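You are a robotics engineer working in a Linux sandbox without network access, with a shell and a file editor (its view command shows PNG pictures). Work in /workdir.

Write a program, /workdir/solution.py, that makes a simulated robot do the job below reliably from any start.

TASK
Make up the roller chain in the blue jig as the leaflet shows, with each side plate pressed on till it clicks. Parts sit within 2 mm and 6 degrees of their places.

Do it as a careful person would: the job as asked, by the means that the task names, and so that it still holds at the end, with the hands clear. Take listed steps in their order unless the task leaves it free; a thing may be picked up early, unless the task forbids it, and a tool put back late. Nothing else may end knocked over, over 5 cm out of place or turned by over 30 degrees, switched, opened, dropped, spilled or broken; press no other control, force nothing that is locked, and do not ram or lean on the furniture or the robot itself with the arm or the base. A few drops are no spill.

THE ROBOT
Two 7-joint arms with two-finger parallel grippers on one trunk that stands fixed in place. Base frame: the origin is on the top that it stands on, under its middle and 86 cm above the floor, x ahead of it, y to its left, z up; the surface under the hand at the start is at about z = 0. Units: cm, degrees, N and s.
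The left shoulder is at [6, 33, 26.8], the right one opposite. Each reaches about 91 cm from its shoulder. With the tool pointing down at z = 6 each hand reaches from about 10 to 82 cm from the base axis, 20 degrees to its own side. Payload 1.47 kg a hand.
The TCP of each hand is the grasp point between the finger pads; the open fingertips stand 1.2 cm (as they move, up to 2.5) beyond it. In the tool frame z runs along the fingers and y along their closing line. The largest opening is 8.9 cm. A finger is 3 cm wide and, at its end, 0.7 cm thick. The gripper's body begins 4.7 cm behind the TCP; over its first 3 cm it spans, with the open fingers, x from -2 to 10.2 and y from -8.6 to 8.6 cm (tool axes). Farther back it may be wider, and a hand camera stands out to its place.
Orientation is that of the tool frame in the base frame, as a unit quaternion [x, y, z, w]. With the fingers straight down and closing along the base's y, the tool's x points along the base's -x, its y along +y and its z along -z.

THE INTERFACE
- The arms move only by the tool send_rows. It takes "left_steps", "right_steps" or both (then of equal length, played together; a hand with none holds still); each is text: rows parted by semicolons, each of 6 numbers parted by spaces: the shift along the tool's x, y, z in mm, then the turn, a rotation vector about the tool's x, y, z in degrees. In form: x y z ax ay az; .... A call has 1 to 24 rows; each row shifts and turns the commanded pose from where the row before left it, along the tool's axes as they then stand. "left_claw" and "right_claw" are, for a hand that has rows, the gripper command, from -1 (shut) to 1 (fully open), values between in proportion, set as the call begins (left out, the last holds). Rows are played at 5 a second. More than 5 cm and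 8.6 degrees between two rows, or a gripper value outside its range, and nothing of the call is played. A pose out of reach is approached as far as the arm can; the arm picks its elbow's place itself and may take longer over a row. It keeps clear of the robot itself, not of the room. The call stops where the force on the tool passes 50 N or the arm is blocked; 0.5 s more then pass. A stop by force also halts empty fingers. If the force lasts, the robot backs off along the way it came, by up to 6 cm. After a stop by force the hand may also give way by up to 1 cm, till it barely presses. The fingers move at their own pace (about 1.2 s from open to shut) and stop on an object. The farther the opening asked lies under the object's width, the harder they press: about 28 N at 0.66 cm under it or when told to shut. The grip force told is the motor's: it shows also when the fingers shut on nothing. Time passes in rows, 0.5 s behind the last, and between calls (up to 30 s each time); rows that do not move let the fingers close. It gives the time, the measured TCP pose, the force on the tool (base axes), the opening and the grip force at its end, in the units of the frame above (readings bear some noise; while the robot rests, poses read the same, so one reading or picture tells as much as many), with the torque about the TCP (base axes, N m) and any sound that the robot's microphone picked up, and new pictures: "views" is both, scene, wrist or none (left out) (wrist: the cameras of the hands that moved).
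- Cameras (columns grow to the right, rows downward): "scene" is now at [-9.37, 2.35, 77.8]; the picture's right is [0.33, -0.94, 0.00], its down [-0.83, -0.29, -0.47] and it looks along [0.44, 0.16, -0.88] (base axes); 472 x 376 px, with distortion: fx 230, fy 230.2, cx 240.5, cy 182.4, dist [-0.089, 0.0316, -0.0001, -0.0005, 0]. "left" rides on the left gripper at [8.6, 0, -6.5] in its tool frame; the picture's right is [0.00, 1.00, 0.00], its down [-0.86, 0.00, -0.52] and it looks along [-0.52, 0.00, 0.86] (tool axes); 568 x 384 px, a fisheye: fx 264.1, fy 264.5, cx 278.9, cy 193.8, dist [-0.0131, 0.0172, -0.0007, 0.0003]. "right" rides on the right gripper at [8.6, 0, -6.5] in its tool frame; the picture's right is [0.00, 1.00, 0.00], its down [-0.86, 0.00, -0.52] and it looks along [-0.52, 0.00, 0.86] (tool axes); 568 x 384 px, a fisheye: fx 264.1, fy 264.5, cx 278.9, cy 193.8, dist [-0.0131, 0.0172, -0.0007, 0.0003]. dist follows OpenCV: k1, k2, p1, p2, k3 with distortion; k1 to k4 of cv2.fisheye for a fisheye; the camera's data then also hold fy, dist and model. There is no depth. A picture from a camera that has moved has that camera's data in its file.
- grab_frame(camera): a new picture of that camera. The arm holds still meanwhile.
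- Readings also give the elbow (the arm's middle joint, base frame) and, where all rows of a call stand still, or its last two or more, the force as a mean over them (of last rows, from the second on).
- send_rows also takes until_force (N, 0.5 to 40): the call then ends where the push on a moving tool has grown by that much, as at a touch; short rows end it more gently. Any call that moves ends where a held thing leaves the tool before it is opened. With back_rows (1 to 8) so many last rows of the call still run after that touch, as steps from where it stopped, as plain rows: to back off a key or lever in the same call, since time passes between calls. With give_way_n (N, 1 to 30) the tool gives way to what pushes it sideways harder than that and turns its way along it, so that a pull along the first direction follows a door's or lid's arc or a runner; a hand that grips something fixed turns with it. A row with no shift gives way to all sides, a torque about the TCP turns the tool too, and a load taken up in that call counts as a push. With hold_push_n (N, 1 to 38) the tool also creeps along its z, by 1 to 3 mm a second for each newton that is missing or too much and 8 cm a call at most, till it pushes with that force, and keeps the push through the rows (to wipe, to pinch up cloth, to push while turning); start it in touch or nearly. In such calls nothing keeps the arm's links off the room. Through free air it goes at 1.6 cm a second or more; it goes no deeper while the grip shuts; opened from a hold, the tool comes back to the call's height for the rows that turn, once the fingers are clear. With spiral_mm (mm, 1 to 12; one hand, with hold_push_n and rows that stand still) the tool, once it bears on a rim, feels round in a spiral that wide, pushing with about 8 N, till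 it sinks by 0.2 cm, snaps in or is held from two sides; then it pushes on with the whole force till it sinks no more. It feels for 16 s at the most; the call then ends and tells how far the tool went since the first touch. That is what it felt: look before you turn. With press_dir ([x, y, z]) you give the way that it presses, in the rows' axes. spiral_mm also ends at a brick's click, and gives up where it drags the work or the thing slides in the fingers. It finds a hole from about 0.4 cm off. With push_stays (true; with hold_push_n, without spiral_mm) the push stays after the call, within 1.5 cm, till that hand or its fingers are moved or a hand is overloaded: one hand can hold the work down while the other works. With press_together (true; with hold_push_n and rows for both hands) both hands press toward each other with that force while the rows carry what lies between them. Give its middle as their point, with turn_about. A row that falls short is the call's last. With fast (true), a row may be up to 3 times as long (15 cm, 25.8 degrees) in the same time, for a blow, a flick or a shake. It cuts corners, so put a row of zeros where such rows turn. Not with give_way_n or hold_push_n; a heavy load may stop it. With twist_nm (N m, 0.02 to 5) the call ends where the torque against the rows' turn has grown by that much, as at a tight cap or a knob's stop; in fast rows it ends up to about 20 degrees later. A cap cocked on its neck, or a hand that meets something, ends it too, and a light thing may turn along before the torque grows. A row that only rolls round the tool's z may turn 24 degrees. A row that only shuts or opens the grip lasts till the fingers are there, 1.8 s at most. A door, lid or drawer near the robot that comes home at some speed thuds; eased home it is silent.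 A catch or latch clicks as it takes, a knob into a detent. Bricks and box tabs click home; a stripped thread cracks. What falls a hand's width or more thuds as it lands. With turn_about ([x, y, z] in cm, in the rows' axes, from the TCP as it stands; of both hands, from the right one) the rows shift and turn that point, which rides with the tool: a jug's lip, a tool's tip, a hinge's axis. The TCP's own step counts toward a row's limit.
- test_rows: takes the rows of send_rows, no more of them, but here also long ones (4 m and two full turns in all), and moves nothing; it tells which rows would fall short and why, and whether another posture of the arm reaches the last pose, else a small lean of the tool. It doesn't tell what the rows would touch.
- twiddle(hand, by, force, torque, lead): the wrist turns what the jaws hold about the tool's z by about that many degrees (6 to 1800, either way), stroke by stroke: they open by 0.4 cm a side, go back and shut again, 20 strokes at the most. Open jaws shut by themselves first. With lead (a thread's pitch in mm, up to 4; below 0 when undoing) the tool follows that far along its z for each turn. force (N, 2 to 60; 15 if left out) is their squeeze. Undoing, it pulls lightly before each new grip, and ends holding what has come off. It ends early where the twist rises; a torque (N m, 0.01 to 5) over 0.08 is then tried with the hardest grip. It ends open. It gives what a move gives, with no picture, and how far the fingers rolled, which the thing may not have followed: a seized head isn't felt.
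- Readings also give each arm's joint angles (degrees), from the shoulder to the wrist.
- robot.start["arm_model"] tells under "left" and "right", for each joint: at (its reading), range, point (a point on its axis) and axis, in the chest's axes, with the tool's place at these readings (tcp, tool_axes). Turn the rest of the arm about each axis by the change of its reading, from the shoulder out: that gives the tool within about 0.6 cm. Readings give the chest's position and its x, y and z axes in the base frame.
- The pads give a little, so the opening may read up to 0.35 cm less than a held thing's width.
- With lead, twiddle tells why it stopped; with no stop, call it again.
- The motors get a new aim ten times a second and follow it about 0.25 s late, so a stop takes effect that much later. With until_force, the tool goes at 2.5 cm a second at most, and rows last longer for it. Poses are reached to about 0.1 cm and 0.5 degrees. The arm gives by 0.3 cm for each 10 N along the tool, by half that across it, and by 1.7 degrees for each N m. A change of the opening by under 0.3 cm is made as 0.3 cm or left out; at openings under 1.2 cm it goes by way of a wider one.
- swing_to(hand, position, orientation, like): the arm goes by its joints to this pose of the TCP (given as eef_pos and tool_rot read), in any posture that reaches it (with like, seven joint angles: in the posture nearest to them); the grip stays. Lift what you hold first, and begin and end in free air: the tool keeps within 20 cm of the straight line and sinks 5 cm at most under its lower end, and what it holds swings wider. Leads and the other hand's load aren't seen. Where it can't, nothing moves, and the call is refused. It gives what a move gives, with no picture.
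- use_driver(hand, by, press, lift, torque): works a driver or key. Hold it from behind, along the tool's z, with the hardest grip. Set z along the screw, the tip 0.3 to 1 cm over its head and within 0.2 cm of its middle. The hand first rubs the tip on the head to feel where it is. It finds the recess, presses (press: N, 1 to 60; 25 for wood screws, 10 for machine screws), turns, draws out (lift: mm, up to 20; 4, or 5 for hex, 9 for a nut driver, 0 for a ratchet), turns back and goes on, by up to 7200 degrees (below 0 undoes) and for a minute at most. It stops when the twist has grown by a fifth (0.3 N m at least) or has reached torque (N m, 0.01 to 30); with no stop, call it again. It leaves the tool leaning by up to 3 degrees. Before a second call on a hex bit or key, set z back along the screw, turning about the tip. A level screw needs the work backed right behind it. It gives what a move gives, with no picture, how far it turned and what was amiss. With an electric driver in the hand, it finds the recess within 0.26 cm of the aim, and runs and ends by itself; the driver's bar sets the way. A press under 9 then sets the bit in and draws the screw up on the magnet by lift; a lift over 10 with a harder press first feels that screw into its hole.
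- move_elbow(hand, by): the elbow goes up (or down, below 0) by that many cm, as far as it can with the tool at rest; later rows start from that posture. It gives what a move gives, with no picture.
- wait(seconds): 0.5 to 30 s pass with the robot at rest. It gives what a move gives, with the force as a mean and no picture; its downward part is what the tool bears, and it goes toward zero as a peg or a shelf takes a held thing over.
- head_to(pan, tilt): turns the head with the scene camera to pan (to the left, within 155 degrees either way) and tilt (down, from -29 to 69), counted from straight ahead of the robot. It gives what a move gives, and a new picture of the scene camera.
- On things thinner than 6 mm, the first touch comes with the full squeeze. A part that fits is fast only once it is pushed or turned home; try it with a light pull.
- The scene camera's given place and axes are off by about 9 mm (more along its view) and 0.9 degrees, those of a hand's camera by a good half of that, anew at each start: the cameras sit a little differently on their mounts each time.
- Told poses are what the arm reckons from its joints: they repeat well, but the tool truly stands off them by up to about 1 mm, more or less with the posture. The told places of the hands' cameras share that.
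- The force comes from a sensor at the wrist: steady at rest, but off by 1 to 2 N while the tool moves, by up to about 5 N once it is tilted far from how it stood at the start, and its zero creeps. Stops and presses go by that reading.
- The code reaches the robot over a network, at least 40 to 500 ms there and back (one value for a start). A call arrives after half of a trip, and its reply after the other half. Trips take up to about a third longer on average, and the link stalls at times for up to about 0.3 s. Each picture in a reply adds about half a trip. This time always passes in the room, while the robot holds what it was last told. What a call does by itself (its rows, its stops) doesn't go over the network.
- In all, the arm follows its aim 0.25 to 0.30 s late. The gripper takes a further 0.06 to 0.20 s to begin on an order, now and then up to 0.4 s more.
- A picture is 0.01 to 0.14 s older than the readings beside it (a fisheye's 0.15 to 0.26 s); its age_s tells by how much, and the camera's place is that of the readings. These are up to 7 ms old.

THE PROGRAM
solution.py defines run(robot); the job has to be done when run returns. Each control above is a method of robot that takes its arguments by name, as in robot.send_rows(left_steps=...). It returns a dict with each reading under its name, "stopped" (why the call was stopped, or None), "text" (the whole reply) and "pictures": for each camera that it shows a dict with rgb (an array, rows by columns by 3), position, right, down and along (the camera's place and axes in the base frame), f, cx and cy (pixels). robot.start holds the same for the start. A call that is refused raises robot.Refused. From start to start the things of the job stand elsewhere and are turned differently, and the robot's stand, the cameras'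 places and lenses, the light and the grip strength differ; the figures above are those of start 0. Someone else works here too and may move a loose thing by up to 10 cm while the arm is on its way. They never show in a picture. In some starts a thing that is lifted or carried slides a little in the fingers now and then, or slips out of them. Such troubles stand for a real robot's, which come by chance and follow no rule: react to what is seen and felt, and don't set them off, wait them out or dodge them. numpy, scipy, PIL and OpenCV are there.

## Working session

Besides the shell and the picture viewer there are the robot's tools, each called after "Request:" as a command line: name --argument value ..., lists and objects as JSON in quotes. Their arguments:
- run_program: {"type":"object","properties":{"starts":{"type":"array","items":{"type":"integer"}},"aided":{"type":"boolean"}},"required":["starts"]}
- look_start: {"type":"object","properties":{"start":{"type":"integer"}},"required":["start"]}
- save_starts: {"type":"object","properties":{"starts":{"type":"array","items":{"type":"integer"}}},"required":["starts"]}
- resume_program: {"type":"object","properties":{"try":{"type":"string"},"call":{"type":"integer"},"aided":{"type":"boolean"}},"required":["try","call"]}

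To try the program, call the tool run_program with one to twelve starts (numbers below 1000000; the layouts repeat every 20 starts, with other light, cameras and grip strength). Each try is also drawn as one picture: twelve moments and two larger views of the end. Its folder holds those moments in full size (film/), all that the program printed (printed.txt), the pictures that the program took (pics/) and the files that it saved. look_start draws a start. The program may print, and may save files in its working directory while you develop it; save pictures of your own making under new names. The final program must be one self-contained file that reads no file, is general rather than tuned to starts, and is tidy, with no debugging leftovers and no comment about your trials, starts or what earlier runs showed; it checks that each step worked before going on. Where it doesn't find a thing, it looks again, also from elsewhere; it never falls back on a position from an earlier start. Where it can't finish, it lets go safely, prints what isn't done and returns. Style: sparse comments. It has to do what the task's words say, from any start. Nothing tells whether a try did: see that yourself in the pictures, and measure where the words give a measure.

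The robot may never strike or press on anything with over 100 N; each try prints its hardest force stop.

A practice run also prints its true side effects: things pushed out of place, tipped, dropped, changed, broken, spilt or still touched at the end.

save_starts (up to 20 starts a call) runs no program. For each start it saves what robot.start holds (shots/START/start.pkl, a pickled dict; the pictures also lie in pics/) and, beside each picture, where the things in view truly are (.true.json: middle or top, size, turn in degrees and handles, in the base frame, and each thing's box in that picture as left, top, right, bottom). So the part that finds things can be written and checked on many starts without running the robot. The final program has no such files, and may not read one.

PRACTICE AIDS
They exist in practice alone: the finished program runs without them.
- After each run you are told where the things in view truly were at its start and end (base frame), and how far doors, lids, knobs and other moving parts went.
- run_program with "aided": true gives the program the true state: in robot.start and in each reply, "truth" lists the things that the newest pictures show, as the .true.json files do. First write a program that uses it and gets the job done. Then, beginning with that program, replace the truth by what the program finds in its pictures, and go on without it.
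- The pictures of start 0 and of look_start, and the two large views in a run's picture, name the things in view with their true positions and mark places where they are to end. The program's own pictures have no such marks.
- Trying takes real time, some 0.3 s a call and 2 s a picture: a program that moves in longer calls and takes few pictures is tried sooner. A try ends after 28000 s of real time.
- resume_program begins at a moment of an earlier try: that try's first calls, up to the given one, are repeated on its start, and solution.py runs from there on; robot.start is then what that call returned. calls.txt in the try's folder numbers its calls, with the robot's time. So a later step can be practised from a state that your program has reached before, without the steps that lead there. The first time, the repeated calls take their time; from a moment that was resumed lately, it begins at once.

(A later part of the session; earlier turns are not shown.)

View /workdir/pics/ov0.png

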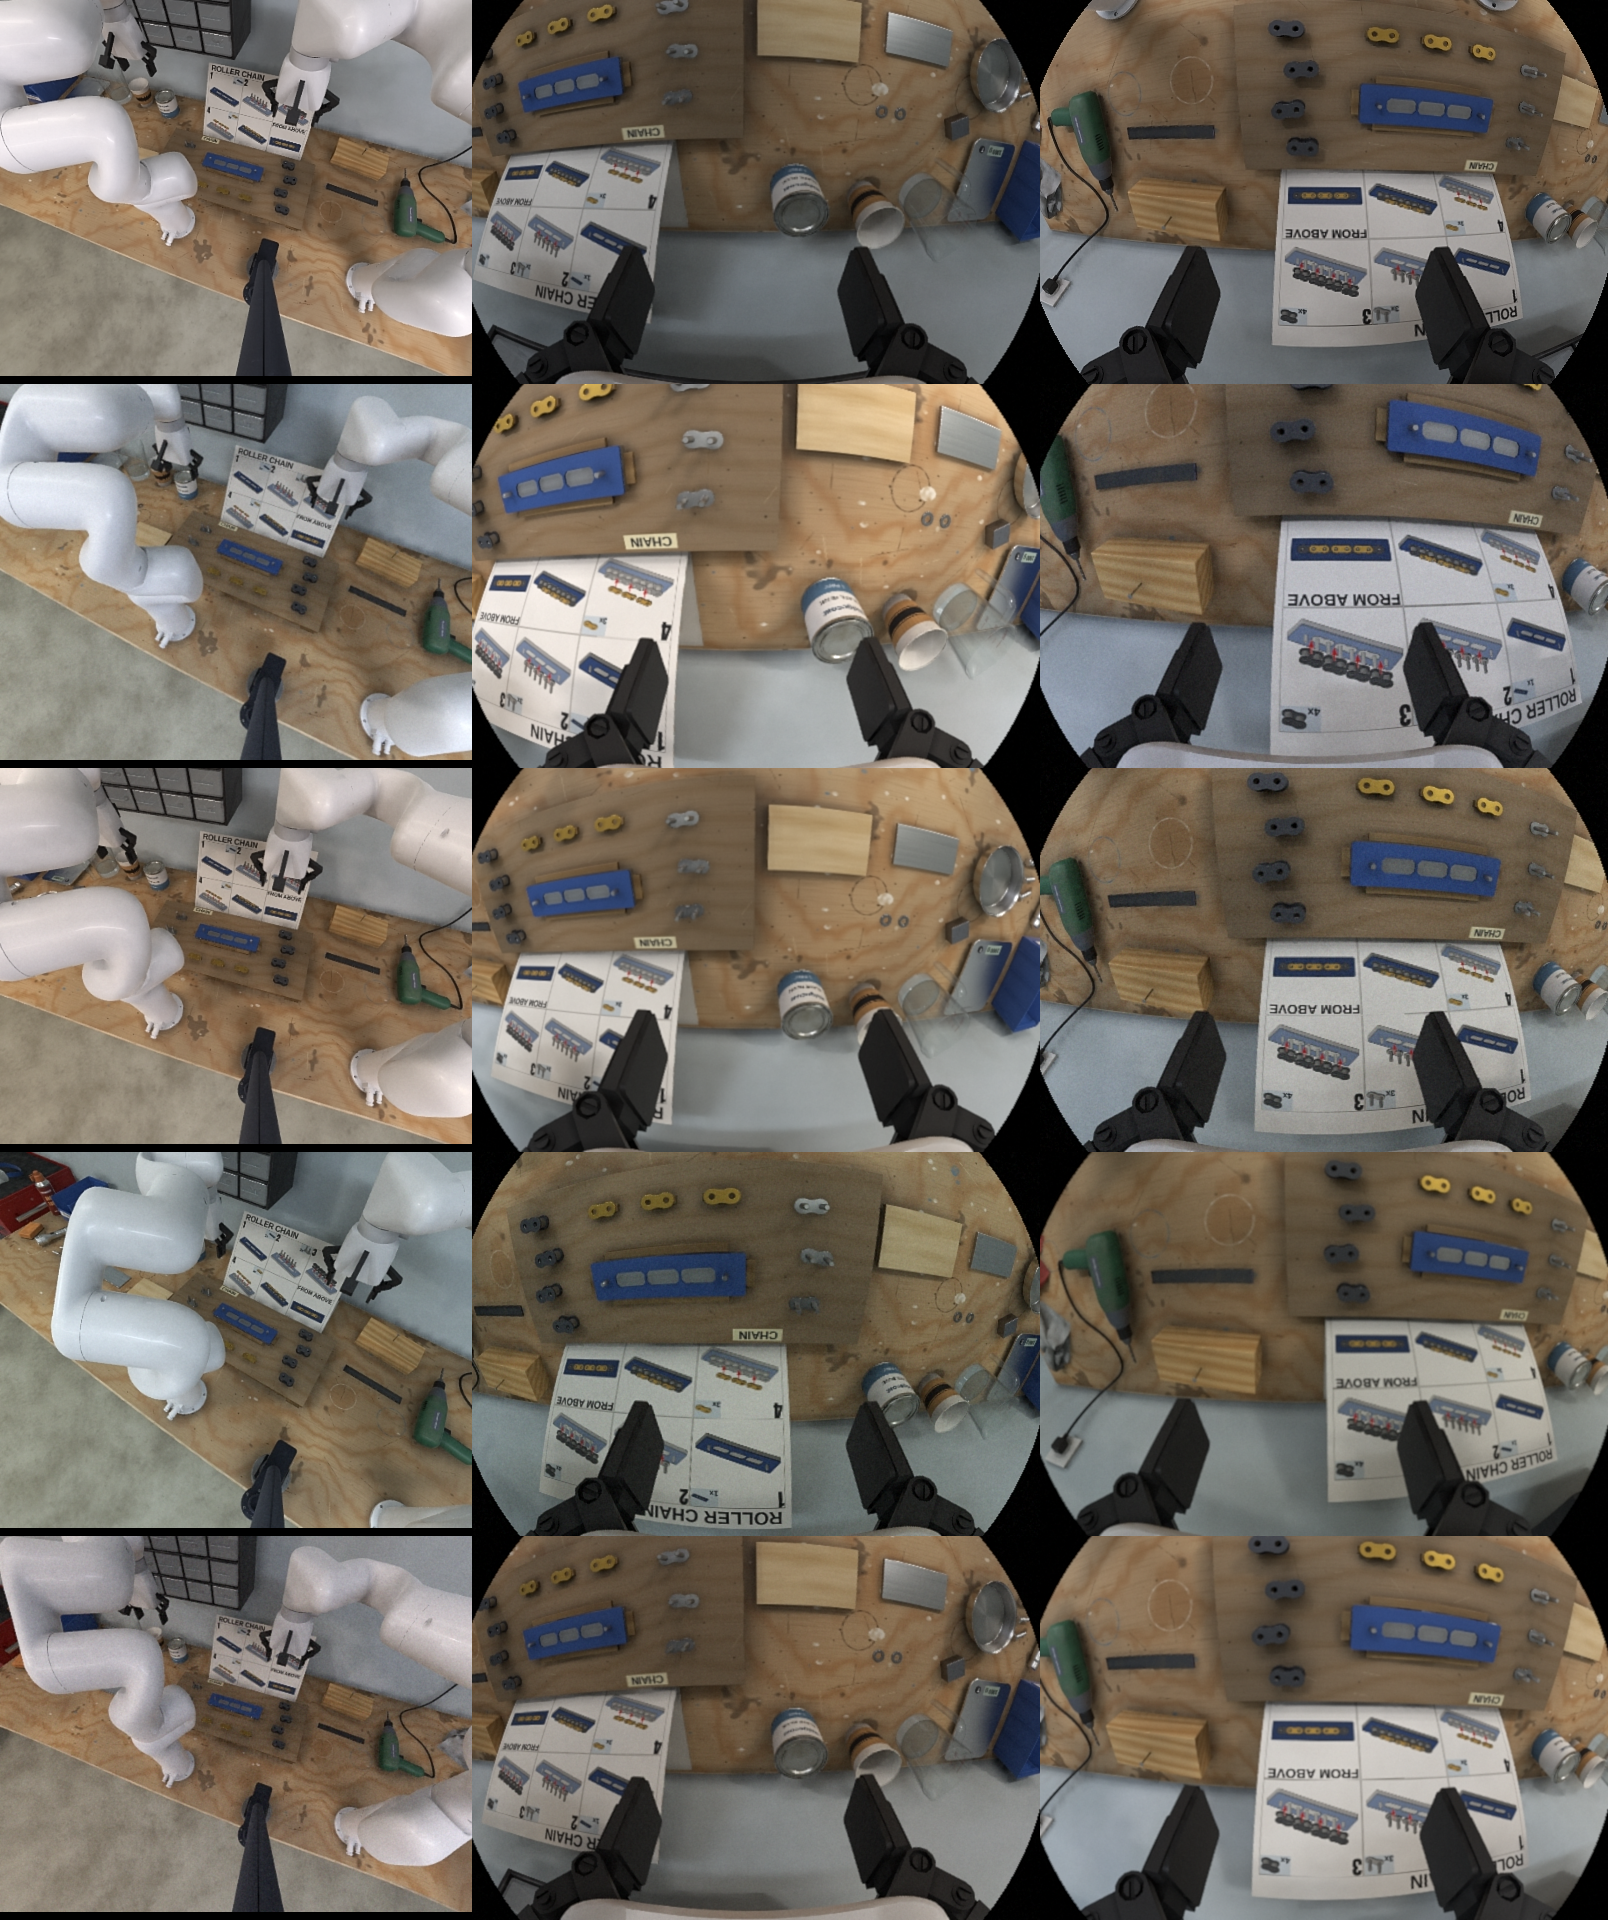

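```bash
cd /workdir; mkdir -p dev; cat > dev/base.py <<'E'
import numpy as np, cv2, pickle
from scipy.spatial.transform import Rotation as Rot

def down(yaw, pitch=0.0):
    return Rot.from_euler('z', yaw, degrees=True) * Rot.from_quat([0, 1, 0, 0]) * Rot.from_euler('y', pitch, degrees=True)

class Arm:
    def __init__(s, robot, side):
        s.robot, s.side = robot, side
        s.take(robot.start)
    def take(s, r):
        s.r = r
        s.p = np.array(r[s.side + '_eef_pos'], float)
        s.R = Rot.from_quat(r[s.side + '_tool_rot'])
        return r
    def rows(s, p, R, step=4.0, turn=8.0):
        p = np.array(p, float)
        rv = (s.R.inv() * R).as_rotvec()
        n = int(max(1, np.ceil(np.linalg.norm(p - s.p) / step), np.ceil(np.degrees(np.linalg.norm(rv)) / turn)))
        out = []
        for i in range(n):
            Ri = s.R * Rot.from_rotvec(rv * i / n)
            out.append(np.r_[Ri.inv().apply((p - s.p) / n) * 10, np.degrees(rv) / n])
        return out
    def send(s, rows, claw=None, **kw):
        a = {s.side + '_steps': '; '.join(' '.join('%.3f' % v for v in r) for r in rows)}
        if claw is not None: a[s.side + '_claw'] = claw
        return s.take(s.robot.send_rows(**a, **kw))
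    def go(s, p, R=None, step=4.0, claw=None, **kw):
        rows = s.rows(p, s.R if R is None else R, step)
        while rows:
            r = s.send(rows[:24], claw, **kw); rows = rows[24:]
            if r['stopped']: print('STOP', r['stopped']); break
        return r
    def pic(s):
        return s.robot.grab_frame(camera=s.side)['pictures'][s.side]
E
cat dev/base.py > solution.py; cat >> solution.py <<'E'

def run(robot):
    L, R = Arm(robot, 'left'), Arm(robot, 'right')
    out = []
    def shot(a, name):
        p = a.pic(); out.append((name, p, a.p.copy(), a.R.as_quat())); print(name, a.p, a.R.as_quat(), a.r[a.side + '_joint angles'], a.r[a.side + '_elbow'])
    r = L.go([30, 52, 30]); print(r['text']); print(r.keys())
    r = robot.grab_frame(camera='left'); print(r['text']); print(r.keys())
    R.go([33, 21, 24], down(0)); shot(R, 'a')
    R.go([36, 21, 20], down(0, -30)); shot(R, 'leaf')
    R.go([36, 21, 20], down(0)); shot(R, 'b')
    R.go([37, 21, 10], down(0)); shot(R, 'jig0')
    R.go([37, 21, 14], down(0, 31)); shot(R, 'jigtop')
    R.go([36, 21, 20], down(0))
    R.go([36.3, 21, 14], down(90)); shot(R, 'jig90')
    R.go([36.3, 21, 9], down(90)); shot(R, 'jig90b')
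    R.go([25.8, 21, 9], down(90)); shot(R, 'plate90')
    R.go([31.3, 1, 9], down(90)); shot(R, 'roll90')
    R.go([31.3, 1, 9], down(0)); shot(R, 'roll0')
    R.go([25.8, 21, 9], down(0)); shot(R, 'plate0')
    R.go([31.3, -5, 25], down(0))
    L.go([33.8, 42.2, 20], down(-90)); shot(L, 'pin')
    L.go([33.8, 42.2, 10], down(-90)); shot(L, 'pin')
    L.go([33.8, 42.2, 10], down(0)); shot(L, 'pin0')
    L.go([33.8, 42.2, 20], down(0))
    pickle.dump(out, open('out.pkl', 'wb'))
E
```

```text
(no output)
```

Request:
run_program --starts '[2]'

```text
start 2: the program ran to its end; ended at 44 s after 33 calls; force stops 0; side effects: none; picture: runs/002_start2/film.png
truly, at the start (base frame, cm): pin link middle [40.8, 41.0, 4.9], turned -86.0 degrees; pin link middle [33.8, 42.2, 4.9], turned -96.0 degrees; pin link middle [26.8, 41.0, 4.9], turned -87.0 degrees; roller link middle [43.3, 1.0, 4.4], turned -93.0 degrees; roller link middle [37.3, -1.0, 4.4], turned -85.0 degrees; roller link middle [31.3, 1.0, 4.4], turned -88.0 degrees; roller link middle [25.3, -1.0, 4.4], turned -95.0 degrees; side plate middle [25.8, 29.5, 4.2], turned -90.0 degrees; side plate middle [25.8, 21.0, 4.2], turned -90.0 degrees; side plate middle [25.8, 12.5, 4.2], turned -90.0 degrees; bottom second sixteen-drawer parts cabinet drawer middle [61.3, 49.9, 38.9], slid to 0.0 (shut 0.0, open 12.5); bottom left sixteen-drawer parts cabinet drawer middle [61.3, 59.6, 38.9], slid to 0.0 (shut 0.0, open 12.5); bottom third sixteen-drawer parts cabinet drawer middle [61.3, 40.2, 38.9], slid to 0.0 (shut 0.0, open 12.5); wing nut middle [58.4, 32.1, 38.1], turned 102.0 degrees; chain jig middle [36.3, 21.0, 4.8], turned -90.0 degrees; chain leaflet middle [58.0, 18.0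, 13.0], turned -90.0 degrees
truly, at the end (base frame, cm): pin link middle [40.8, 41.0, 4.9], turned -86.0 degrees; pin link middle [40.5, 47.6, 4.9], turned -97.0 degrees; pin link middle [26.8, 41.0, 4.9], turned -87.0 degrees; roller link middle [43.3, 1.0, 4.4], turned -93.0 degrees; roller link middle [37.3, -1.0, 4.4], turned -85.0 degrees; roller link middle [31.3, 1.0, 4.4], turned -88.0 degrees; roller link middle [25.3, -1.0, 4.4], turned -95.0 degrees; side plate middle [25.8, 29.5, 4.2], turned -90.0 degrees; side plate middle [25.8, 21.0, 4.2], turned -90.0 degrees; side plate middle [25.8, 12.5, 4.2], turned -90.0 degrees; chain jig middle [36.3, 21.0, 4.8], turned -90.0 degrees; plywood sample middle [30.0, 61.0, 0.6], turned 90.0 degrees; chain parts board middle [34.3, 21.0, 2.0], turned -90.0 degrees; paint can lid middle [58.0, 60.0, 9.8], turned -90.0 degrees; wing nut middle [58.4, 32.1, 38.1], turned 102.0 degrees; burred steel strip middle [41.0, -25.0, 0.3], turned 86.0 degrees
truly, parts that move: bottom second sixteen-drawer parts cabinet drawer slides from 0 (shut) to 125 (open) mm: 0 at the start, 0 to 0 on the way, 0 at the end; bottom left sixteen-drawer parts cabinet drawer slides from 0 (shut) to 125 (open) mm: 0 at the start, 0 to 0 on the way, 0 at the end; bottom third sixteen-drawer parts cabinet drawer slides from 0 (shut) to 125 (open) mm: 0 at the start, 0 to 0 on the way, 0 at the end

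head pan, tilt: [16.8, 59.3]
dict_keys(['stopped', 'text', 't', 'left_eef_pos', 'left_tool_rot', 'left_contact_force', 'left_moment', 'left_grip_width', 'left_finger_force', 'left_joint angles', 'left_elbow', 'right_eef_pos', 'right_tool_rot', 'right_contact_force', 'right_moment', 'right_grip_width', 'right_finger_force', 'right_joint angles', 'right_elbow', "left joints allow a turn about the tool's z of", 'chest position', 'chest axes', 'head pan, tilt', 'pictures'])
taken
dict_keys(['stopped', 'text', 'taken', 'pictures'])
a [33.05 21.03 24.07] [ 0.         0.9999995 -0.001      0.       ] [55.1, 26.9, 11.1, 79.3, -5.3, 74.4, -113.5] [15.4, -17.8, 50.6]
leaf [35.98 20.93 19.97] [0.00199976 0.96588362 0.         0.2589688 ] [66.4, 22.6, 3.5, 97.7, -36.8, 54.5, -89.9] [12.2, -18.11, 51.91]
b [36.02 20.99 20.02] [-0.001       0.999997    0.00199999 -0.001     ] [53.8, 30.7, 9.6, 80.1, -5.0, 69.5, -116.3] [16.79, -16.78, 49.4]
jig0 [36.99 20.95  9.95] [-0.001       0.999997   -0.001       0.00199999] [52.8, 37.3, 9.5, 86.5, -7.1, 56.8, -115.7] [18.5, -15.0, 46.99]
jigtop [37.   21.04 14.03] [ 0.00100013  0.96312907  0.00100013 -0.26903605] [42.4, 57.2, 18.7, 48.9, 9.7, 93.8, -125.5] [25.0, -13.29, 38.49]
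jig90 [36.14 21.   13.9 ] [-0.70610557  0.70810587  0.         -0.00100015] [13.9, 74.8, 91.0, 80.2, -75.1, 93.5, -175.2] [32.19, -21.11, 34.6]
jig90b [36.41 20.96  9.05] [-0.70710607  0.70710607 -0.00100015  0.00100015] [13.0, 78.4, 88.0, 82.8, -78.5, 89.5, -174.4] [32.8, -21.4, 32.49]
plate90 [25.85 20.97  9.05] [-0.70660229  0.70760173 -0.00299831  0.00199887] [13.9, 76.8, 89.0, 95.8, -77.3, 87.9, -160.6] [32.4, -21.0, 33.4]
roll90 [31.44  1.04  8.95] [ 0.70810339 -0.7061031  -0.00200029  0.00200029] [-27.2, 78.9, 96.9, 130.0, -76.8, 88.0, -166.8] [33.79, -41.5, 33.01]
roll0 [31.2   0.99  9.  ] [0.001     0.9999995 0.        0.       ] [-28.2, 70.8, 94.5, 130.9, -72.4, 80.9, -77.8] [32.7, -41.39, 36.8]
plate0 [25.79 20.92  8.97] [ 0.00199999  0.9999955  -0.00199999 -0.001     ] [14.2, 71.1, 84.1, 96.0, -71.6, 82.7, -71.8] [31.79, -21.11, 35.81]
pin [33.83 42.28 19.99] [ 0.70810268  0.70610239 -0.00300044 -0.00100015] [-27.5, -34.3, 8.2, 152.1, 5.3, 62.4, 66.6] [-4.51, 26.7, 53.9]
pin [33.84 42.19 10.05] [ 0.70460307  0.70960025 -0.00099944  0.00099944] [-27.5, -22.6, 10.0, 162.1, 6.1, 40.4, 67.5] [0.72, 29.19, 55.82]
pin0 [33.8  42.23 10.04] [0.00299996 0.999987   0.00399995 0.00099999] [-42.8, -24.9, 27.2, 162.0, 16.2, 41.3, 149.6] [1.7, 25.7, 55.39]
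```

```bash
cd /workdir; ls runs/002_start2 runs/002_start2/pics | head -60; cat runs/002_start2/printed.txt | head -24; cat > dev/mont.py <<'E'
import pickle,sys,cv2,numpy as np
def mont(ims,cols,path,scale=1):
    h=max(i.shape[0] for i in ims); w=max(i.shape[1] for i in ims)
    rows=(len(ims)+cols-1)//cols
    o=np.zeros((rows*h,cols*w,3),np.uint8)
    for k,i in enumerate(ims):
        o[k//cols*h:k//cols*h+i.shape[0],k%cols*w:k%cols*w+i.shape[1]]=i
    if scale!=1:o=cv2.resize(o,None,fx=scale,fy=scale,interpolation=cv2.INTER_CUBIC if scale>1 else cv2.INTER_AREA)
    cv2.imwrite(path,o[...,::-1])
E
python3 -c "
import sys; sys.path.insert(0,'dev')
from mont import *
o=pickle.load(open('runs/002_start2/out.pkl','rb'))
mont([o[1][1]['rgb'][::-1,::-1][60:384,80:500]],1,'pics/leaf.png',3)
mont([x[1]['rgb'] for x in o[3:]][:9],3,'pics/m.png')
"
```

```text
runs/002_start2:
calls.txt
film
film.png
out.pkl
pics
printed.txt
solution.py

runs/002_start2/pics:
000_left.json
000_left.png
000_right.json
000_right.png
000_scene.json
000_scene.png
002_left.json
002_left.png
004_right.json
004_right.png
007_right.json
007_right.png
009_right.json
009_right.png
011_right.json
011_right.png
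014_right.json
014_right.png
018_right.json
018_right.png
020_right.json
020_right.png
022_right.json
022_right.png
025_right.json
025_right.png
027_right.json
027_right.png
030_right.json
030_right.png
034_left.json
034_left.png
036_left.json
036_left.png
039_left.json
039_left.png
t: 1.1
left_eef_pos: [29.97, 51.95, 29.97]
left_tool_rot: [0.0, 1.0, -0.001, 0.002]
left_contact_force: [-0.3, 0.1, -0.1]
left_moment: [-0.02, -0.04, 0.0]
left_grip_width: 8.87
left_finger_force: 0.1
left_joint angles: [-55.5, -35.4, 12.9, 135.8, 7.7, 78.9, 133.6]
left_elbow: [-0.3, 21.79, 53.7]
right_eef_pos: [38.77, 5.39, 32.5]
right_tool_rot: [-0.001, 1.0, 0.0, 0.0]
right_contact_force: [0.0, 0.0, -0.1]
right_moment: [0.0, 0.0, 0.0]
right_grip_width: 8.87
right_finger_force: 0.0
right_joint angles: [45.0, 5.1, 4.8, 95.0, -0.4, 80.0, -130.2]
right_elbow: [11.2, -27.22, 55.51]
left joints allow a turn about the tool's z of: [360.0, -120.0]
chest position: [-0.01, -0.0, 26.8]
chest axes: [[1.0, 0.0, 0.0], [0.0, 1.0, 0.0], [0.0, 0.0, 1.0]]
head pan, tilt: [16.8, 59.3]
dict_keys(['stopped', 'text', 't', 'left_eef_pos', 'left_tool_rot', 'left_contact_force', 'left_moment', 'left_grip_width', 'left_finger_force', 'left_joint angles', 'left_elbow', 'right_eef_pos', 'right_tool_rot', 'right_contact_force', 'right_moment', 'right_grip_width', 'right_finger_force', 'right_joint angles', 'right_elbow', "left joints allow a turn about the tool's z of", 'chest position', 'chest axes', 'head pan, tilt', 'pictures'])
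taken
dict_keys(['stopped', 'text', 'taken', 'pictures'])
```

View /workdir/pics/leaf.png

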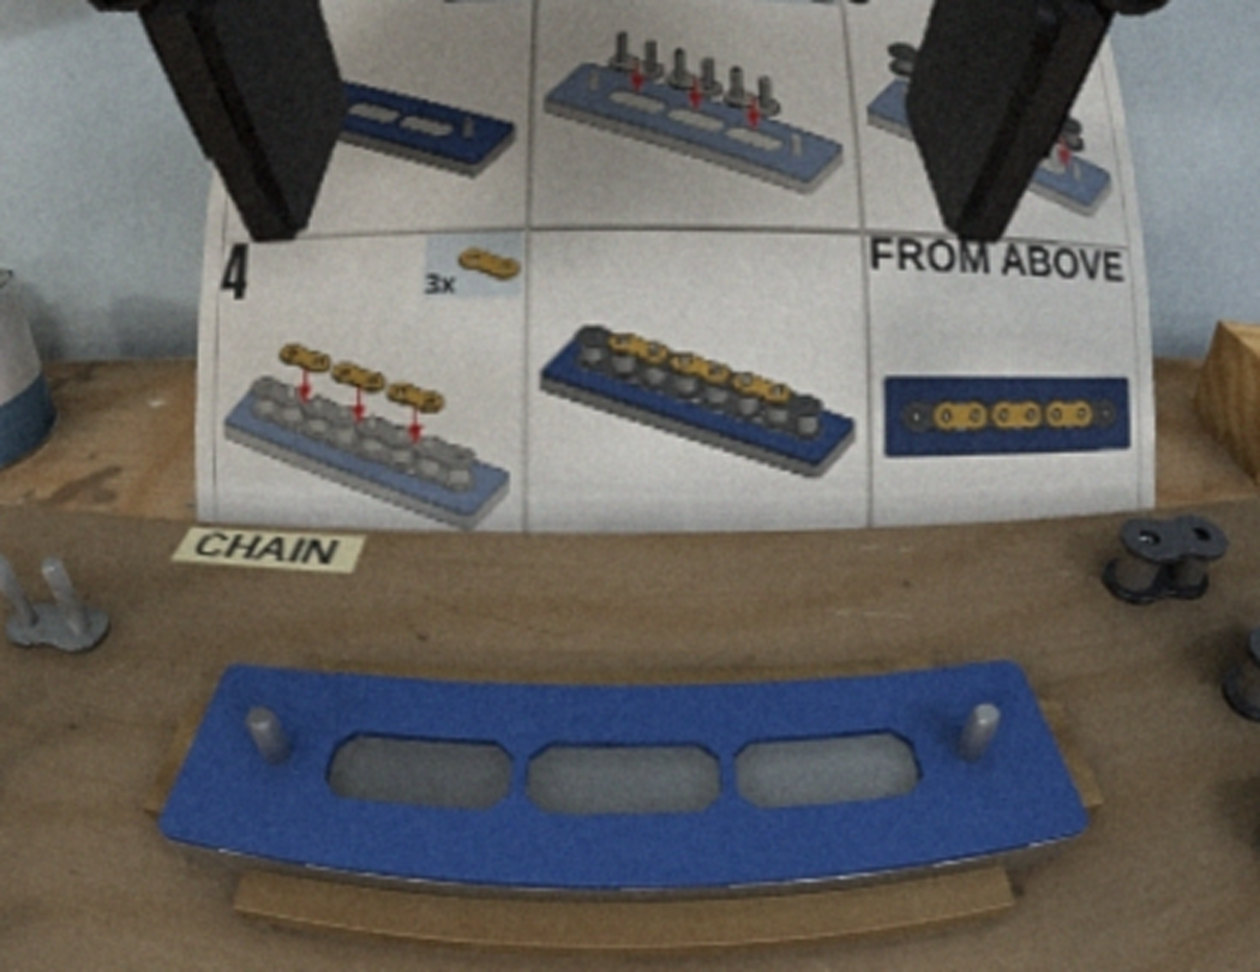

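View /workdir/pics/m.png

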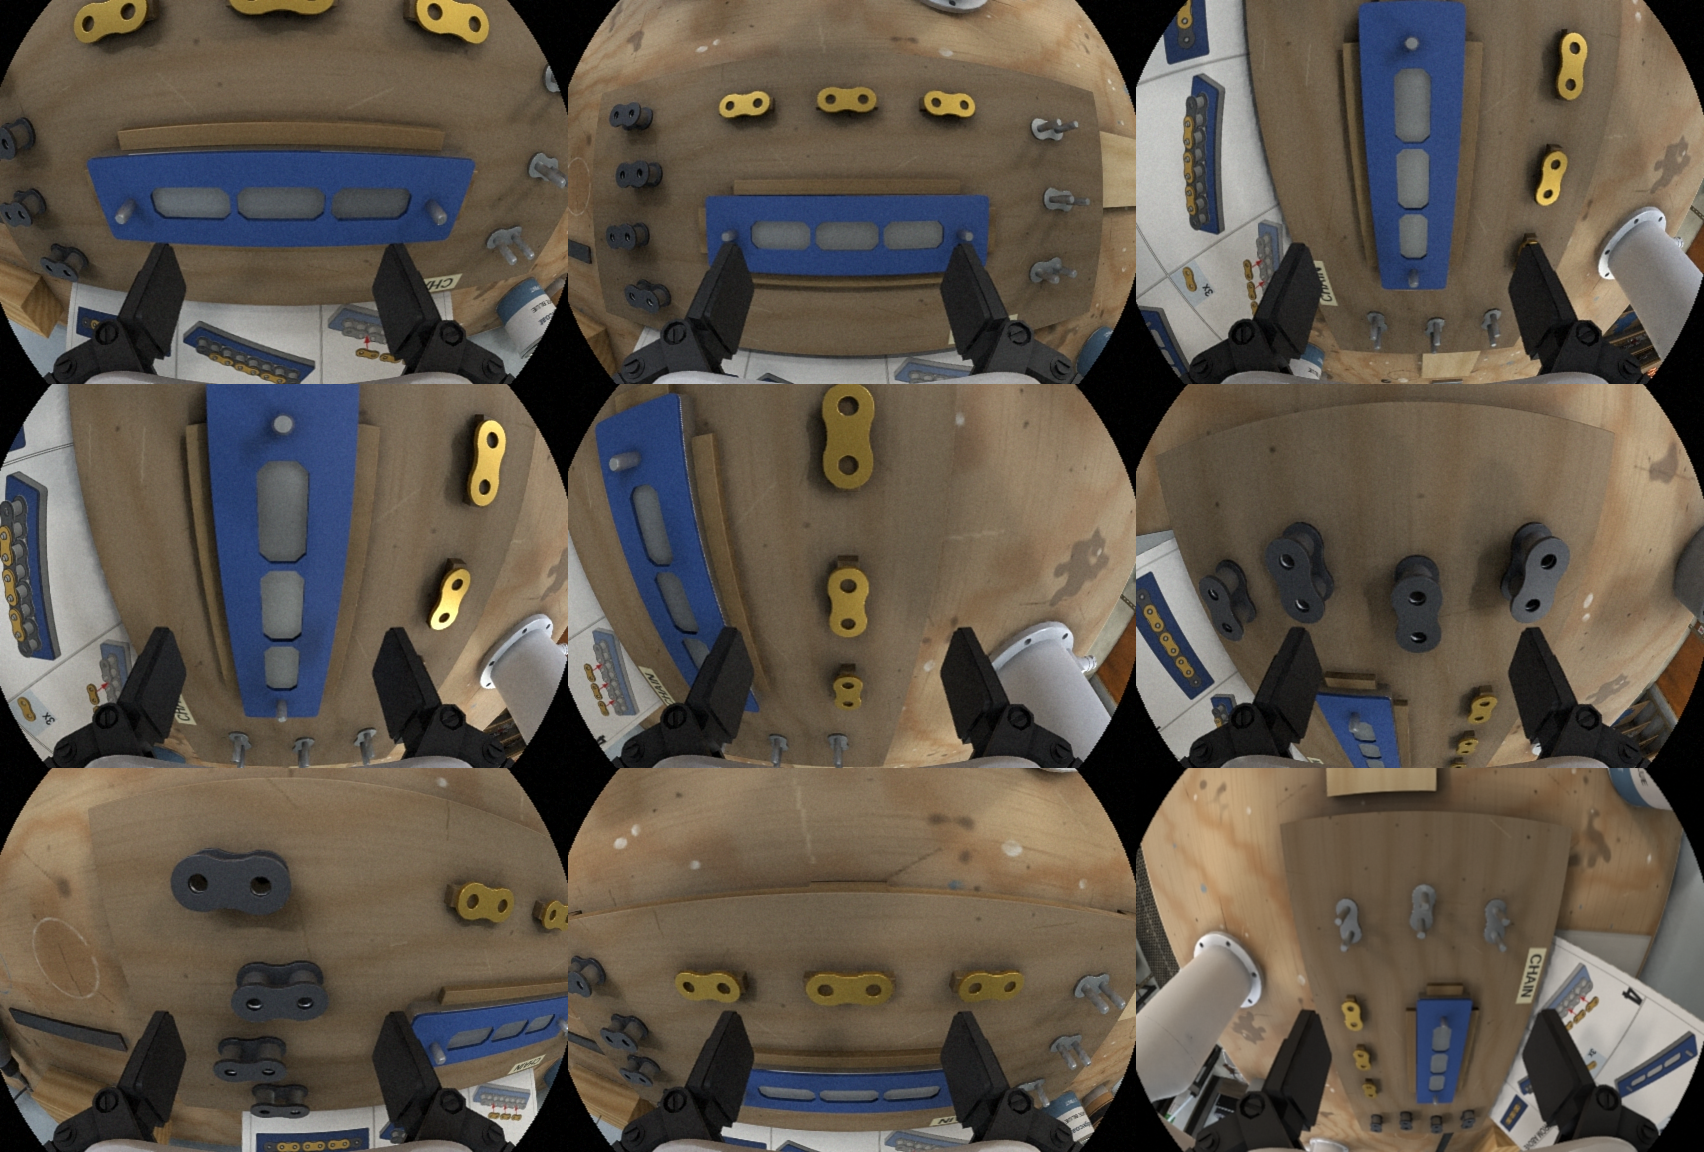

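```bash
cd /workdir; python3 -c "
import sys; sys.path.insert(0,'dev')
from mont import *
o=pickle.load(open('runs/002_start2/out.pkl','rb'))
def z(i,x,y,w=140,h=140,s=4): return cv2.resize(o[i][1]['rgb'][y:y+h,x:x+w],None,fx=s,fy=s,interpolation=cv2.INTER_CUBIC)
a=[o[-2][1]['rgb'],o[-1][1]['rgb'],z(9,160,170,140,96)]
mont(a,3,'pics/m.png')
mont([z(7,210,0,140,120),z(7,210,160,140,120),z(6,210,10,140,120)],3,'pics/m2.png')
a=cv2.imread('pics/m.png');b=cv2.imread('pics/m2.png')
mont([a[...,::-1],b[...,::-1]],1,'pics/m.png')
"; cat runs/002_start2/calls.txt | tail -12 | cut -c1-150
```

```text
22 28.8 s send_rows
23 29.0 s grab_frame
24 31.1 s send_rows
25 31.4 s grab_frame
26 33.8 s send_rows
27 37.1 s send_rows
28 37.3 s grab_frame
29 38.8 s send_rows
30 39.0 s grab_frame
31 42.3 s send_rows
32 42.5 s grab_frame
33 44.0 s send_rows
```

View /workdir/pics/m.png

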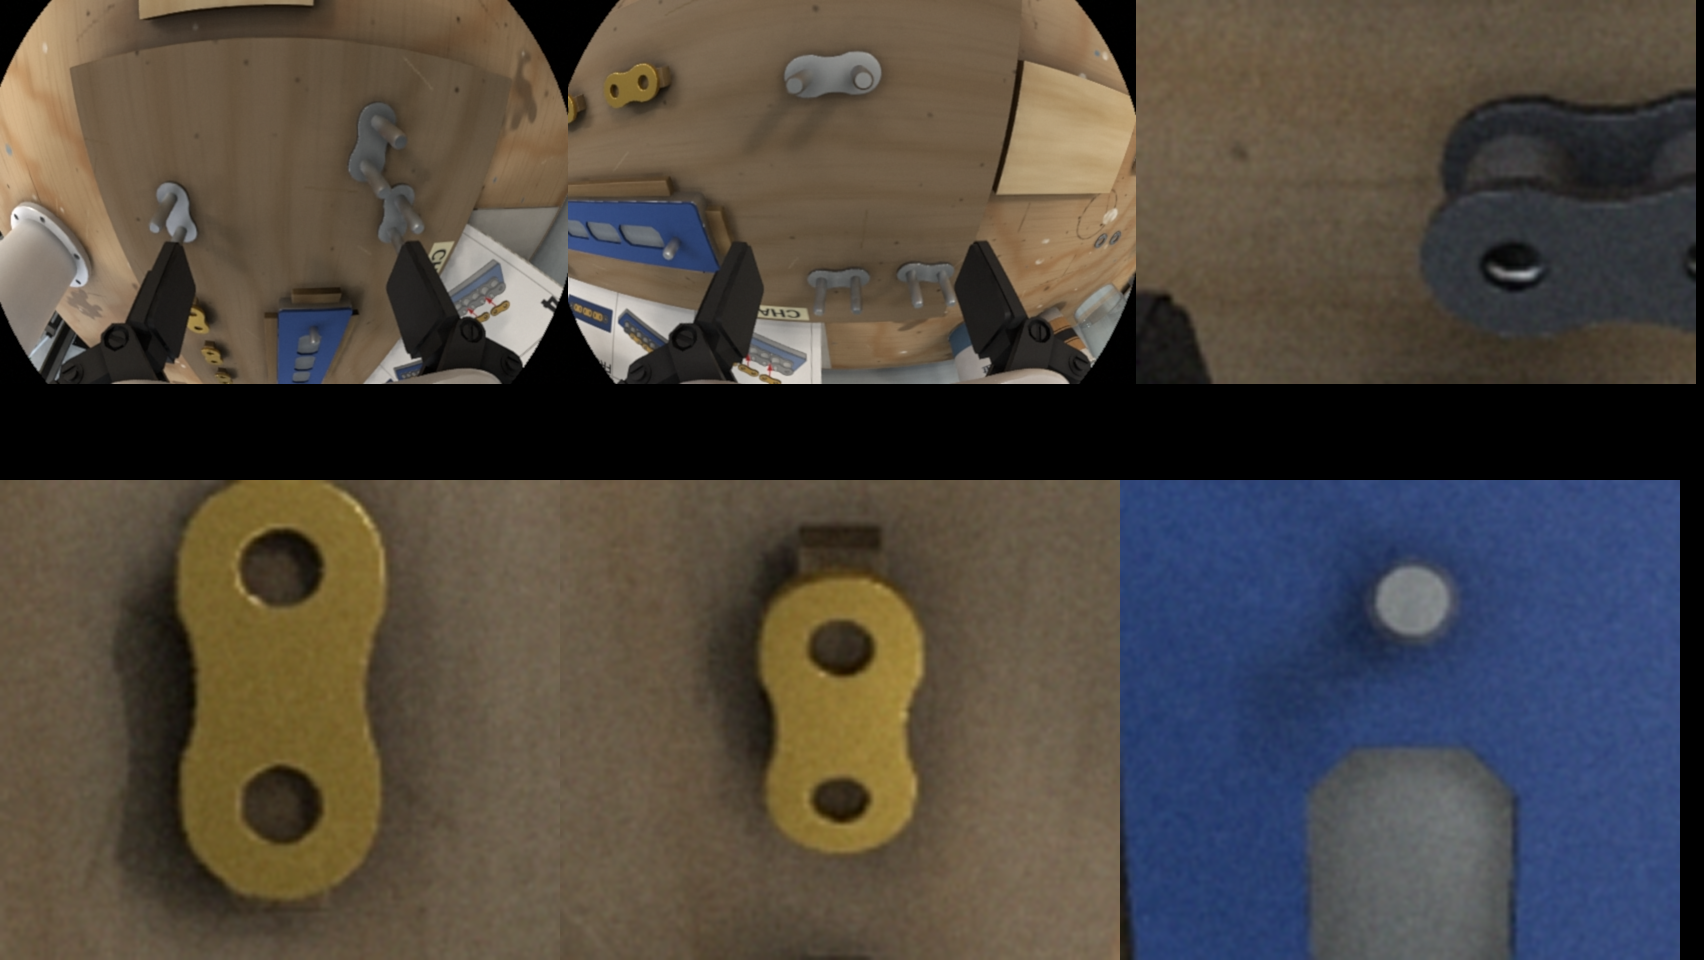

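```bash
cd /workdir; cat > dev/base.py <<'E'
import numpy as np, cv2, pickle
from scipy.spatial.transform import Rotation as Rot

def down(yaw, pitch=0.0, roll=0.0):
    return Rot.from_euler('z', yaw, degrees=True) * Rot.from_quat([0, 1, 0, 0]) * Rot.from_euler('y', pitch, degrees=True) * Rot.from_euler('x', roll, degrees=True)

class Arm:
    def __init__(s, robot, side):
        s.robot, s.side = robot, side
        s.take(robot.start); s.sync()
    def sync(s): s.p, s.R = s.mp.copy(), s.mR
    def take(s, r):
        s.r = r
        s.mp = np.array(r[s.side + '_eef_pos'], float)
        s.mR = Rot.from_quat(r[s.side + '_tool_rot'])
        return r
    def rows(s, p, R, step=4.0, turn=8.0):
        p = np.array(p, float)
        rv = (s.R.inv() * R).as_rotvec()
        n = int(max(1, np.ceil(np.linalg.norm(p - s.p) / step), np.ceil(np.degrees(np.linalg.norm(rv)) / turn)))
        out = []
        for i in range(n):
            Ri = s.R * Rot.from_rotvec(rv * i / n)
            out.append(np.r_[Ri.inv().apply((p - s.p) / n) * 10, np.degrees(rv) / n])
        return out
    def txt(s, rows): return {s.side + '_steps': '; '.join(' '.join('%.3f' % v for v in r) for r in rows)}
    def send(s, rows, claw=None, **kw):
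        a = s.txt(rows)
        if claw is not None: a[s.side + '_claw'] = claw
        return s.take(s.robot.send_rows(**a, **kw))
    def go(s, p, R=None, step=4.0, claw=None, **kw):
        R = s.R if R is None else R
        rows = s.rows(p, R, step)
        s.p, s.R = np.array(p, float), R
        while rows:
            r = s.send(rows[:24], claw, **kw); rows = rows[24:]
            if r['stopped']: print('STOP', r['stopped']); s.sync(); break
        return r
    def err(s): return np.round(np.r_[(s.mp - s.p) * 10, np.degrees((s.mR * s.R.inv()).as_rotvec())], 2)
    def wait(s, t=0.5): return s.take(s.robot.wait(seconds=t))
    def pic(s):
        return s.robot.grab_frame(camera=s.side)['pictures'][s.side]
E
cat dev/base.py > solution.py; cat >> solution.py <<'E'

def run(robot):
    L, R = Arm(robot, 'left'), Arm(robot, 'right')
    out = []
    def shot(a, name):
        e0 = a.err(); a.wait(); e1 = a.err()
        p = a.pic(); out.append((name, p, a.mp.copy(), a.mR.as_quat())); print(name, e0, e1, a.r[a.side + '_joint angles'])
    R.go([30, -25, 30])
    J = np.array([31.3, 26, 0])
    L.go(J + [0, 0, 22], down(0)); shot(L, 'j')
    L.go(J + [0, 0, 11], down(0)); shot(L, 'j0')
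    L.go(J + [0, 0, 10], down(0, -25)); shot(L, 'j0t')
    L.go(J + [0, 0, 11], down(0, 25)); shot(L, 'j0u')
    L.go(J + [0, 0, 11], down(-90)); shot(L, 'j90')
    for i in range(4):
        L.go(L.p + [0.03, 0.03, 0]); print('small', L.err())
    for i in range(4):
        L.go(L.p - [0.03, 0.03, 0]); print('small', L.err())
    L.go(J + [0, -6, 8.5], down(-90)); shot(L, 'j90b')
    L.go(J + [0, 5, 8.5], down(-90)); shot(L, 'j90c')
    L.go(J + [0, 0, 12], down(-180)); shot(L, 'j180')
    L.go(J + [0, 0, 11], down(-270)); shot(L, 'j270')
    L.go(J + [0, 0, 12], down(-180))
    L.go(J + [0, 0, 12], down(-90))
    for x, y in [(20.8, 34.5), (20.8, 26), (21.8, 46), (18, 33), (15, 20), (20.3, 4), (43, -6)]:
        r = robot.test_rows(**L.txt(L.rows([x, y, 5], down(-90))))
        print(x, y, r['text'][:400]); 
    print(r)
    L.go([20.8, 17.5, 9]); shot(L, 'p1')
    L.go([20.8, 26, 9]); shot(L, 'p2')
    L.go([20.8, 34.5, 9]); shot(L, 'p3')
    L.go([20.8, 34.5, 6.5], claw=-0.2); shot(L, 'p3low')
    L.go([20.8, 34.5, 10])
    L.go([28.8, 47.2, 10]); shot(L, 'pin')
    L.go([28.8, 47.2, 10], down(0)); shot(L, 'pin0')
    L.go([28.8, 47.2, 10], down(0, -30)); shot(L, 'pin0t')
    L.go([32.3, 4, 12], down(0)); 
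    L.go([32.3, 4, 9], down(0, -30)); shot(L, 'r0t')
    L.go([32.3, 4, 9], down(0)); shot(L, 'r0')
    L.go([32.3, 4, 9], down(-90)); shot(L, 'r90')
    L.go([32.3, -2, 9], down(-90), claw=-1); shot(L, 'r90b')
    L.go([32.3, 4, 20], down(-90))
    pickle.dump(out, open('out.pkl', 'wb'))
E
```

```text
(no output)
```

Request:
run_program --starts '[8]'

```text
start 8: the program ran to its end; ended at 85 s after 81 calls; force stops 0; side effects: none; picture: runs/003_start8/film.png
truly, at the start (base frame, cm): pin link middle [35.8, 46.0, 4.9], turned -86.0 degrees; pin link middle [28.8, 47.2, 4.9], turned -96.0 degrees; pin link middle [21.8, 46.0, 4.9], turned -87.0 degrees; roller link middle [38.3, 6.0, 4.4], turned -93.0 degrees; roller link middle [32.3, 4.0, 4.4], turned -85.0 degrees; roller link middle [26.3, 6.0, 4.4], turned -88.0 degrees; roller link middle [20.3, 4.0, 4.4], turned -95.0 degrees; side plate middle [20.8, 34.5, 4.2], turned -90.0 degrees; side plate middle [20.8, 26.0, 4.2], turned -90.0 degrees; side plate middle [20.8, 17.5, 4.2], turned -90.0 degrees; bottom second sixteen-drawer parts cabinet drawer middle [56.3, 54.9, 38.9], slid to 0.0 (shut 0.0, open 12.5); bottom third sixteen-drawer parts cabinet drawer middle [56.3, 45.2, 38.9], slid to 0.0 (shut 0.0, open 12.5); wing nut middle [53.4, 37.0, 38.1], turned 102.0 degrees; bottom left sixteen-drawer parts cabinet drawer middle [56.3, 64.6, 38.9], slid to 0.0 (shut 0.0, open 12.5); bottom right sixteen-drawer parts cabinet drawer middle [56.3, 35.5, 38.9], slid to 0.0 (shut 0.0, open 12.5); paint can lid middle [53.0, 65.0, 9.8], turned -90.0 degrees
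truly, at the end (base frame, cm): pin link middle [35.8, 46.0, 4.9], turned -86.0 degrees; roller link middle [38.3, 6.0, 4.4], turned -93.0 degrees; roller link middle [32.3, 4.0, 4.4], turned -85.0 degrees; roller link middle [26.3, 6.0, 4.4], turned -88.0 degrees; roller link middle [20.3, 4.0, 4.4], turned -95.0 degrees; side plate middle [20.8, 34.5, 4.2], turned -90.0 degrees; side plate middle [20.8, 26.0, 4.2], turned -90.0 degrees; side plate middle [20.8, 17.5, 4.2], turned -90.0 degrees; chain leaflet middle [53.0, 23.0, 13.0], turned -90.0 degrees; chain jig middle [31.3, 26.0, 4.8], turned -90.0 degrees; nail middle [51.0, -20.0, 8.1], slid to 0.0 (shut 0.0, open 3.6); chain parts board middle [29.3, 26.0, 2.0], turned -90.0 degrees; burred steel strip middle [36.0, -20.0, 0.3], turned 86.0 degrees; block with a started nail middle [51.0, -20.0, 3.2], turned 83.0 degrees; corded drill middle [34.1, -45.1, 3.1], turned 180.0 degrees; drill trigger middle [32.0, -43.4, 2.3], slid to -0.0 (shut 0.0, open 0.8)
truly, parts that move: bottom second sixteen-drawer parts cabinet drawer slides from 0 (shut) to 125 (open) mm: 0 at the start, 0 to 0 on the way, 0 at the end; bottom third sixteen-drawer parts cabinet drawer slides from 0 (shut) to 125 (open) mm: 0 at the start, 0 to 0 on the way, 0 at the end; bottom left sixteen-drawer parts cabinet drawer slides from 0 (shut) to 125 (open) mm: 0 at the start, 0 to 0 on the way, 0 at the end; bottom right sixteen-drawer parts cabinet drawer slides from 0 (shut) to 125 (open) mm: 0 at the start, 0 to 0 on the way, 0 at the end; nail slides from 0 (shut) to 36 (open) mm: 0 at the start, 0 to 0 on the way, 0 at the end; drill trigger slides from 0 (shut) to 8 (open) mm: -0 at the start, -0 to -0 on the way, -0 at the end
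.5   0.24 16.83  0.08]
small [ 3.4   0.1   6.5   0.24 16.83  0.08]
small [ 3.    0.    6.5   0.24 16.83  0.08]
small [ 3.2   0.3   6.5   0.24 16.83  0.08]
j90b [-4.4  -0.5   7.4   0.24 16.83  0.08] [-4.3  -0.1   7.4   0.24 16.83  0.08] [-36.2, -20.9, 59.9, 150.5, 27.0, 60.3, 91.7]
j90c [-5.    0.6   7.6  -0.08 16.83  0.08] [-4.8   0.2   7.7  -0.08 16.83  0.08] [-43.4, -23.7, 48.5, 155.6, 20.4, 59.8, 76.7]
j180 [ 6.1   0.2   5.8  -0.12 16.8  -0.12] [ 6.    0.3   5.7  -0.   16.8   0.12] [-23.5, -20.9, 35.3, 150.3, 15.9, 65.0, -0.6]
j270 [ 3.3   1.1   6.6  -0.   16.91 -0.24] [ 3.3   1.1   6.6  -0.08 16.83 -0.08] [-10.0, -17.8, 22.3, 151.7, 11.0, 62.1, -86.4]
20.8 34.5 every row is in reach
20.8 26 every row is in reach
21.8 46 every row is in reach
18 33 left hand would fall short: row 5 (row 5: the arm would meet the robot's body; short by 2.4 cm and 0.0 degrees; no clear posture reaches the last pose from here)
15 20 every row is in reach
20.3 4 every row is in reach
43 -6 every row is in reach
{'stopped': None, 'text': 'every row is in reach', 'every row is in reach': '', 'pictures': {}}
p1 [ 2.    0.8  36.8   0.08 16.83  0.08] [ 2.    0.6  37.7  -0.08 16.99  0.08] [-15.9, -49.7, 50.2, 159.8, 41.2, 81.0, 91.2]
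p2 [ 1.6   0.9  37.   -0.33 17.09  0.16] [ 1.7   0.3  37.3  -0.08 16.99  0.08] [-19.9, -54.1, 38.5, 166.8, 30.8, 81.5, 80.1]
p3 [ 2.1   0.3  37.9  -0.33 16.91  0.08] [ 2.1   0.   37.9  -0.16 16.91  0.08] [-31.4, -52.7, 28.9, 169.3, 18.5, 77.8, 67.0]
p3low [-5.8   0.5  38.6   0.08 16.67  0.08] [-5.7   0.5  38.7   0.08 16.67  0.08] [-30.0, -52.3, 30.3, 173.3, 20.4, 73.3, 67.2]
pin [ 1.5   0.9  13.2  -0.24 16.83  0.08] [ 1.    0.6  13.4   0.08 16.67  0.08] [-51.9, -18.5, 25.7, 153.0, 0.0, 58.5, 61.7]
pin0 [ 1.2   0.7  13.3  -0.23 16.8  -0.12] [ 1.3   0.7  13.4  -0.23 16.8  -0.12] [-66.6, -21.5, 40.4, 152.7, 6.5, 59.0, 145.8]
pin0t [ 1.5   0.8  14.1  -0.03 16.56  0.11] [ 1.4   0.6  13.8  -0.14 16.67  0.08] [-51.2, -41.4, 19.5, 173.3, 32.8, 40.0, 120.7]
r0t [ 5.6   3.1  32.8  -0.2  46.68 -0.17] [ 5.6   3.1  32.8  -0.2  46.68 -0.17] [-60.8, -63.3, 83.2, 124.6, 63.0, 97.0, 175.2]
r0 [ 5.3   3.1  32.1   0.35 46.67 -0.24] [ 5.2   3.1  32.    0.24 46.52 -0.24] [-90.3, -57.9, 103.0, 102.7, 56.0, 118.8, 174.9]
r90 [ 5.6   2.7  32.6   0.17 46.85 -0.08] [ 5.7   2.7  32.4   0.17 46.85  0.08] [-96.2, -45.0, 115.8, 103.8, 47.6, 109.0, 92.2]
r90b [ 5.7   2.8  32.3  -0.08 46.75 -0.17] [ 5.8   2.8  32.3  -0.08 46.75 -0.  ] [-98.2, -47.8, 120.4, 95.1, 52.5, 110.5, 99.0]
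```

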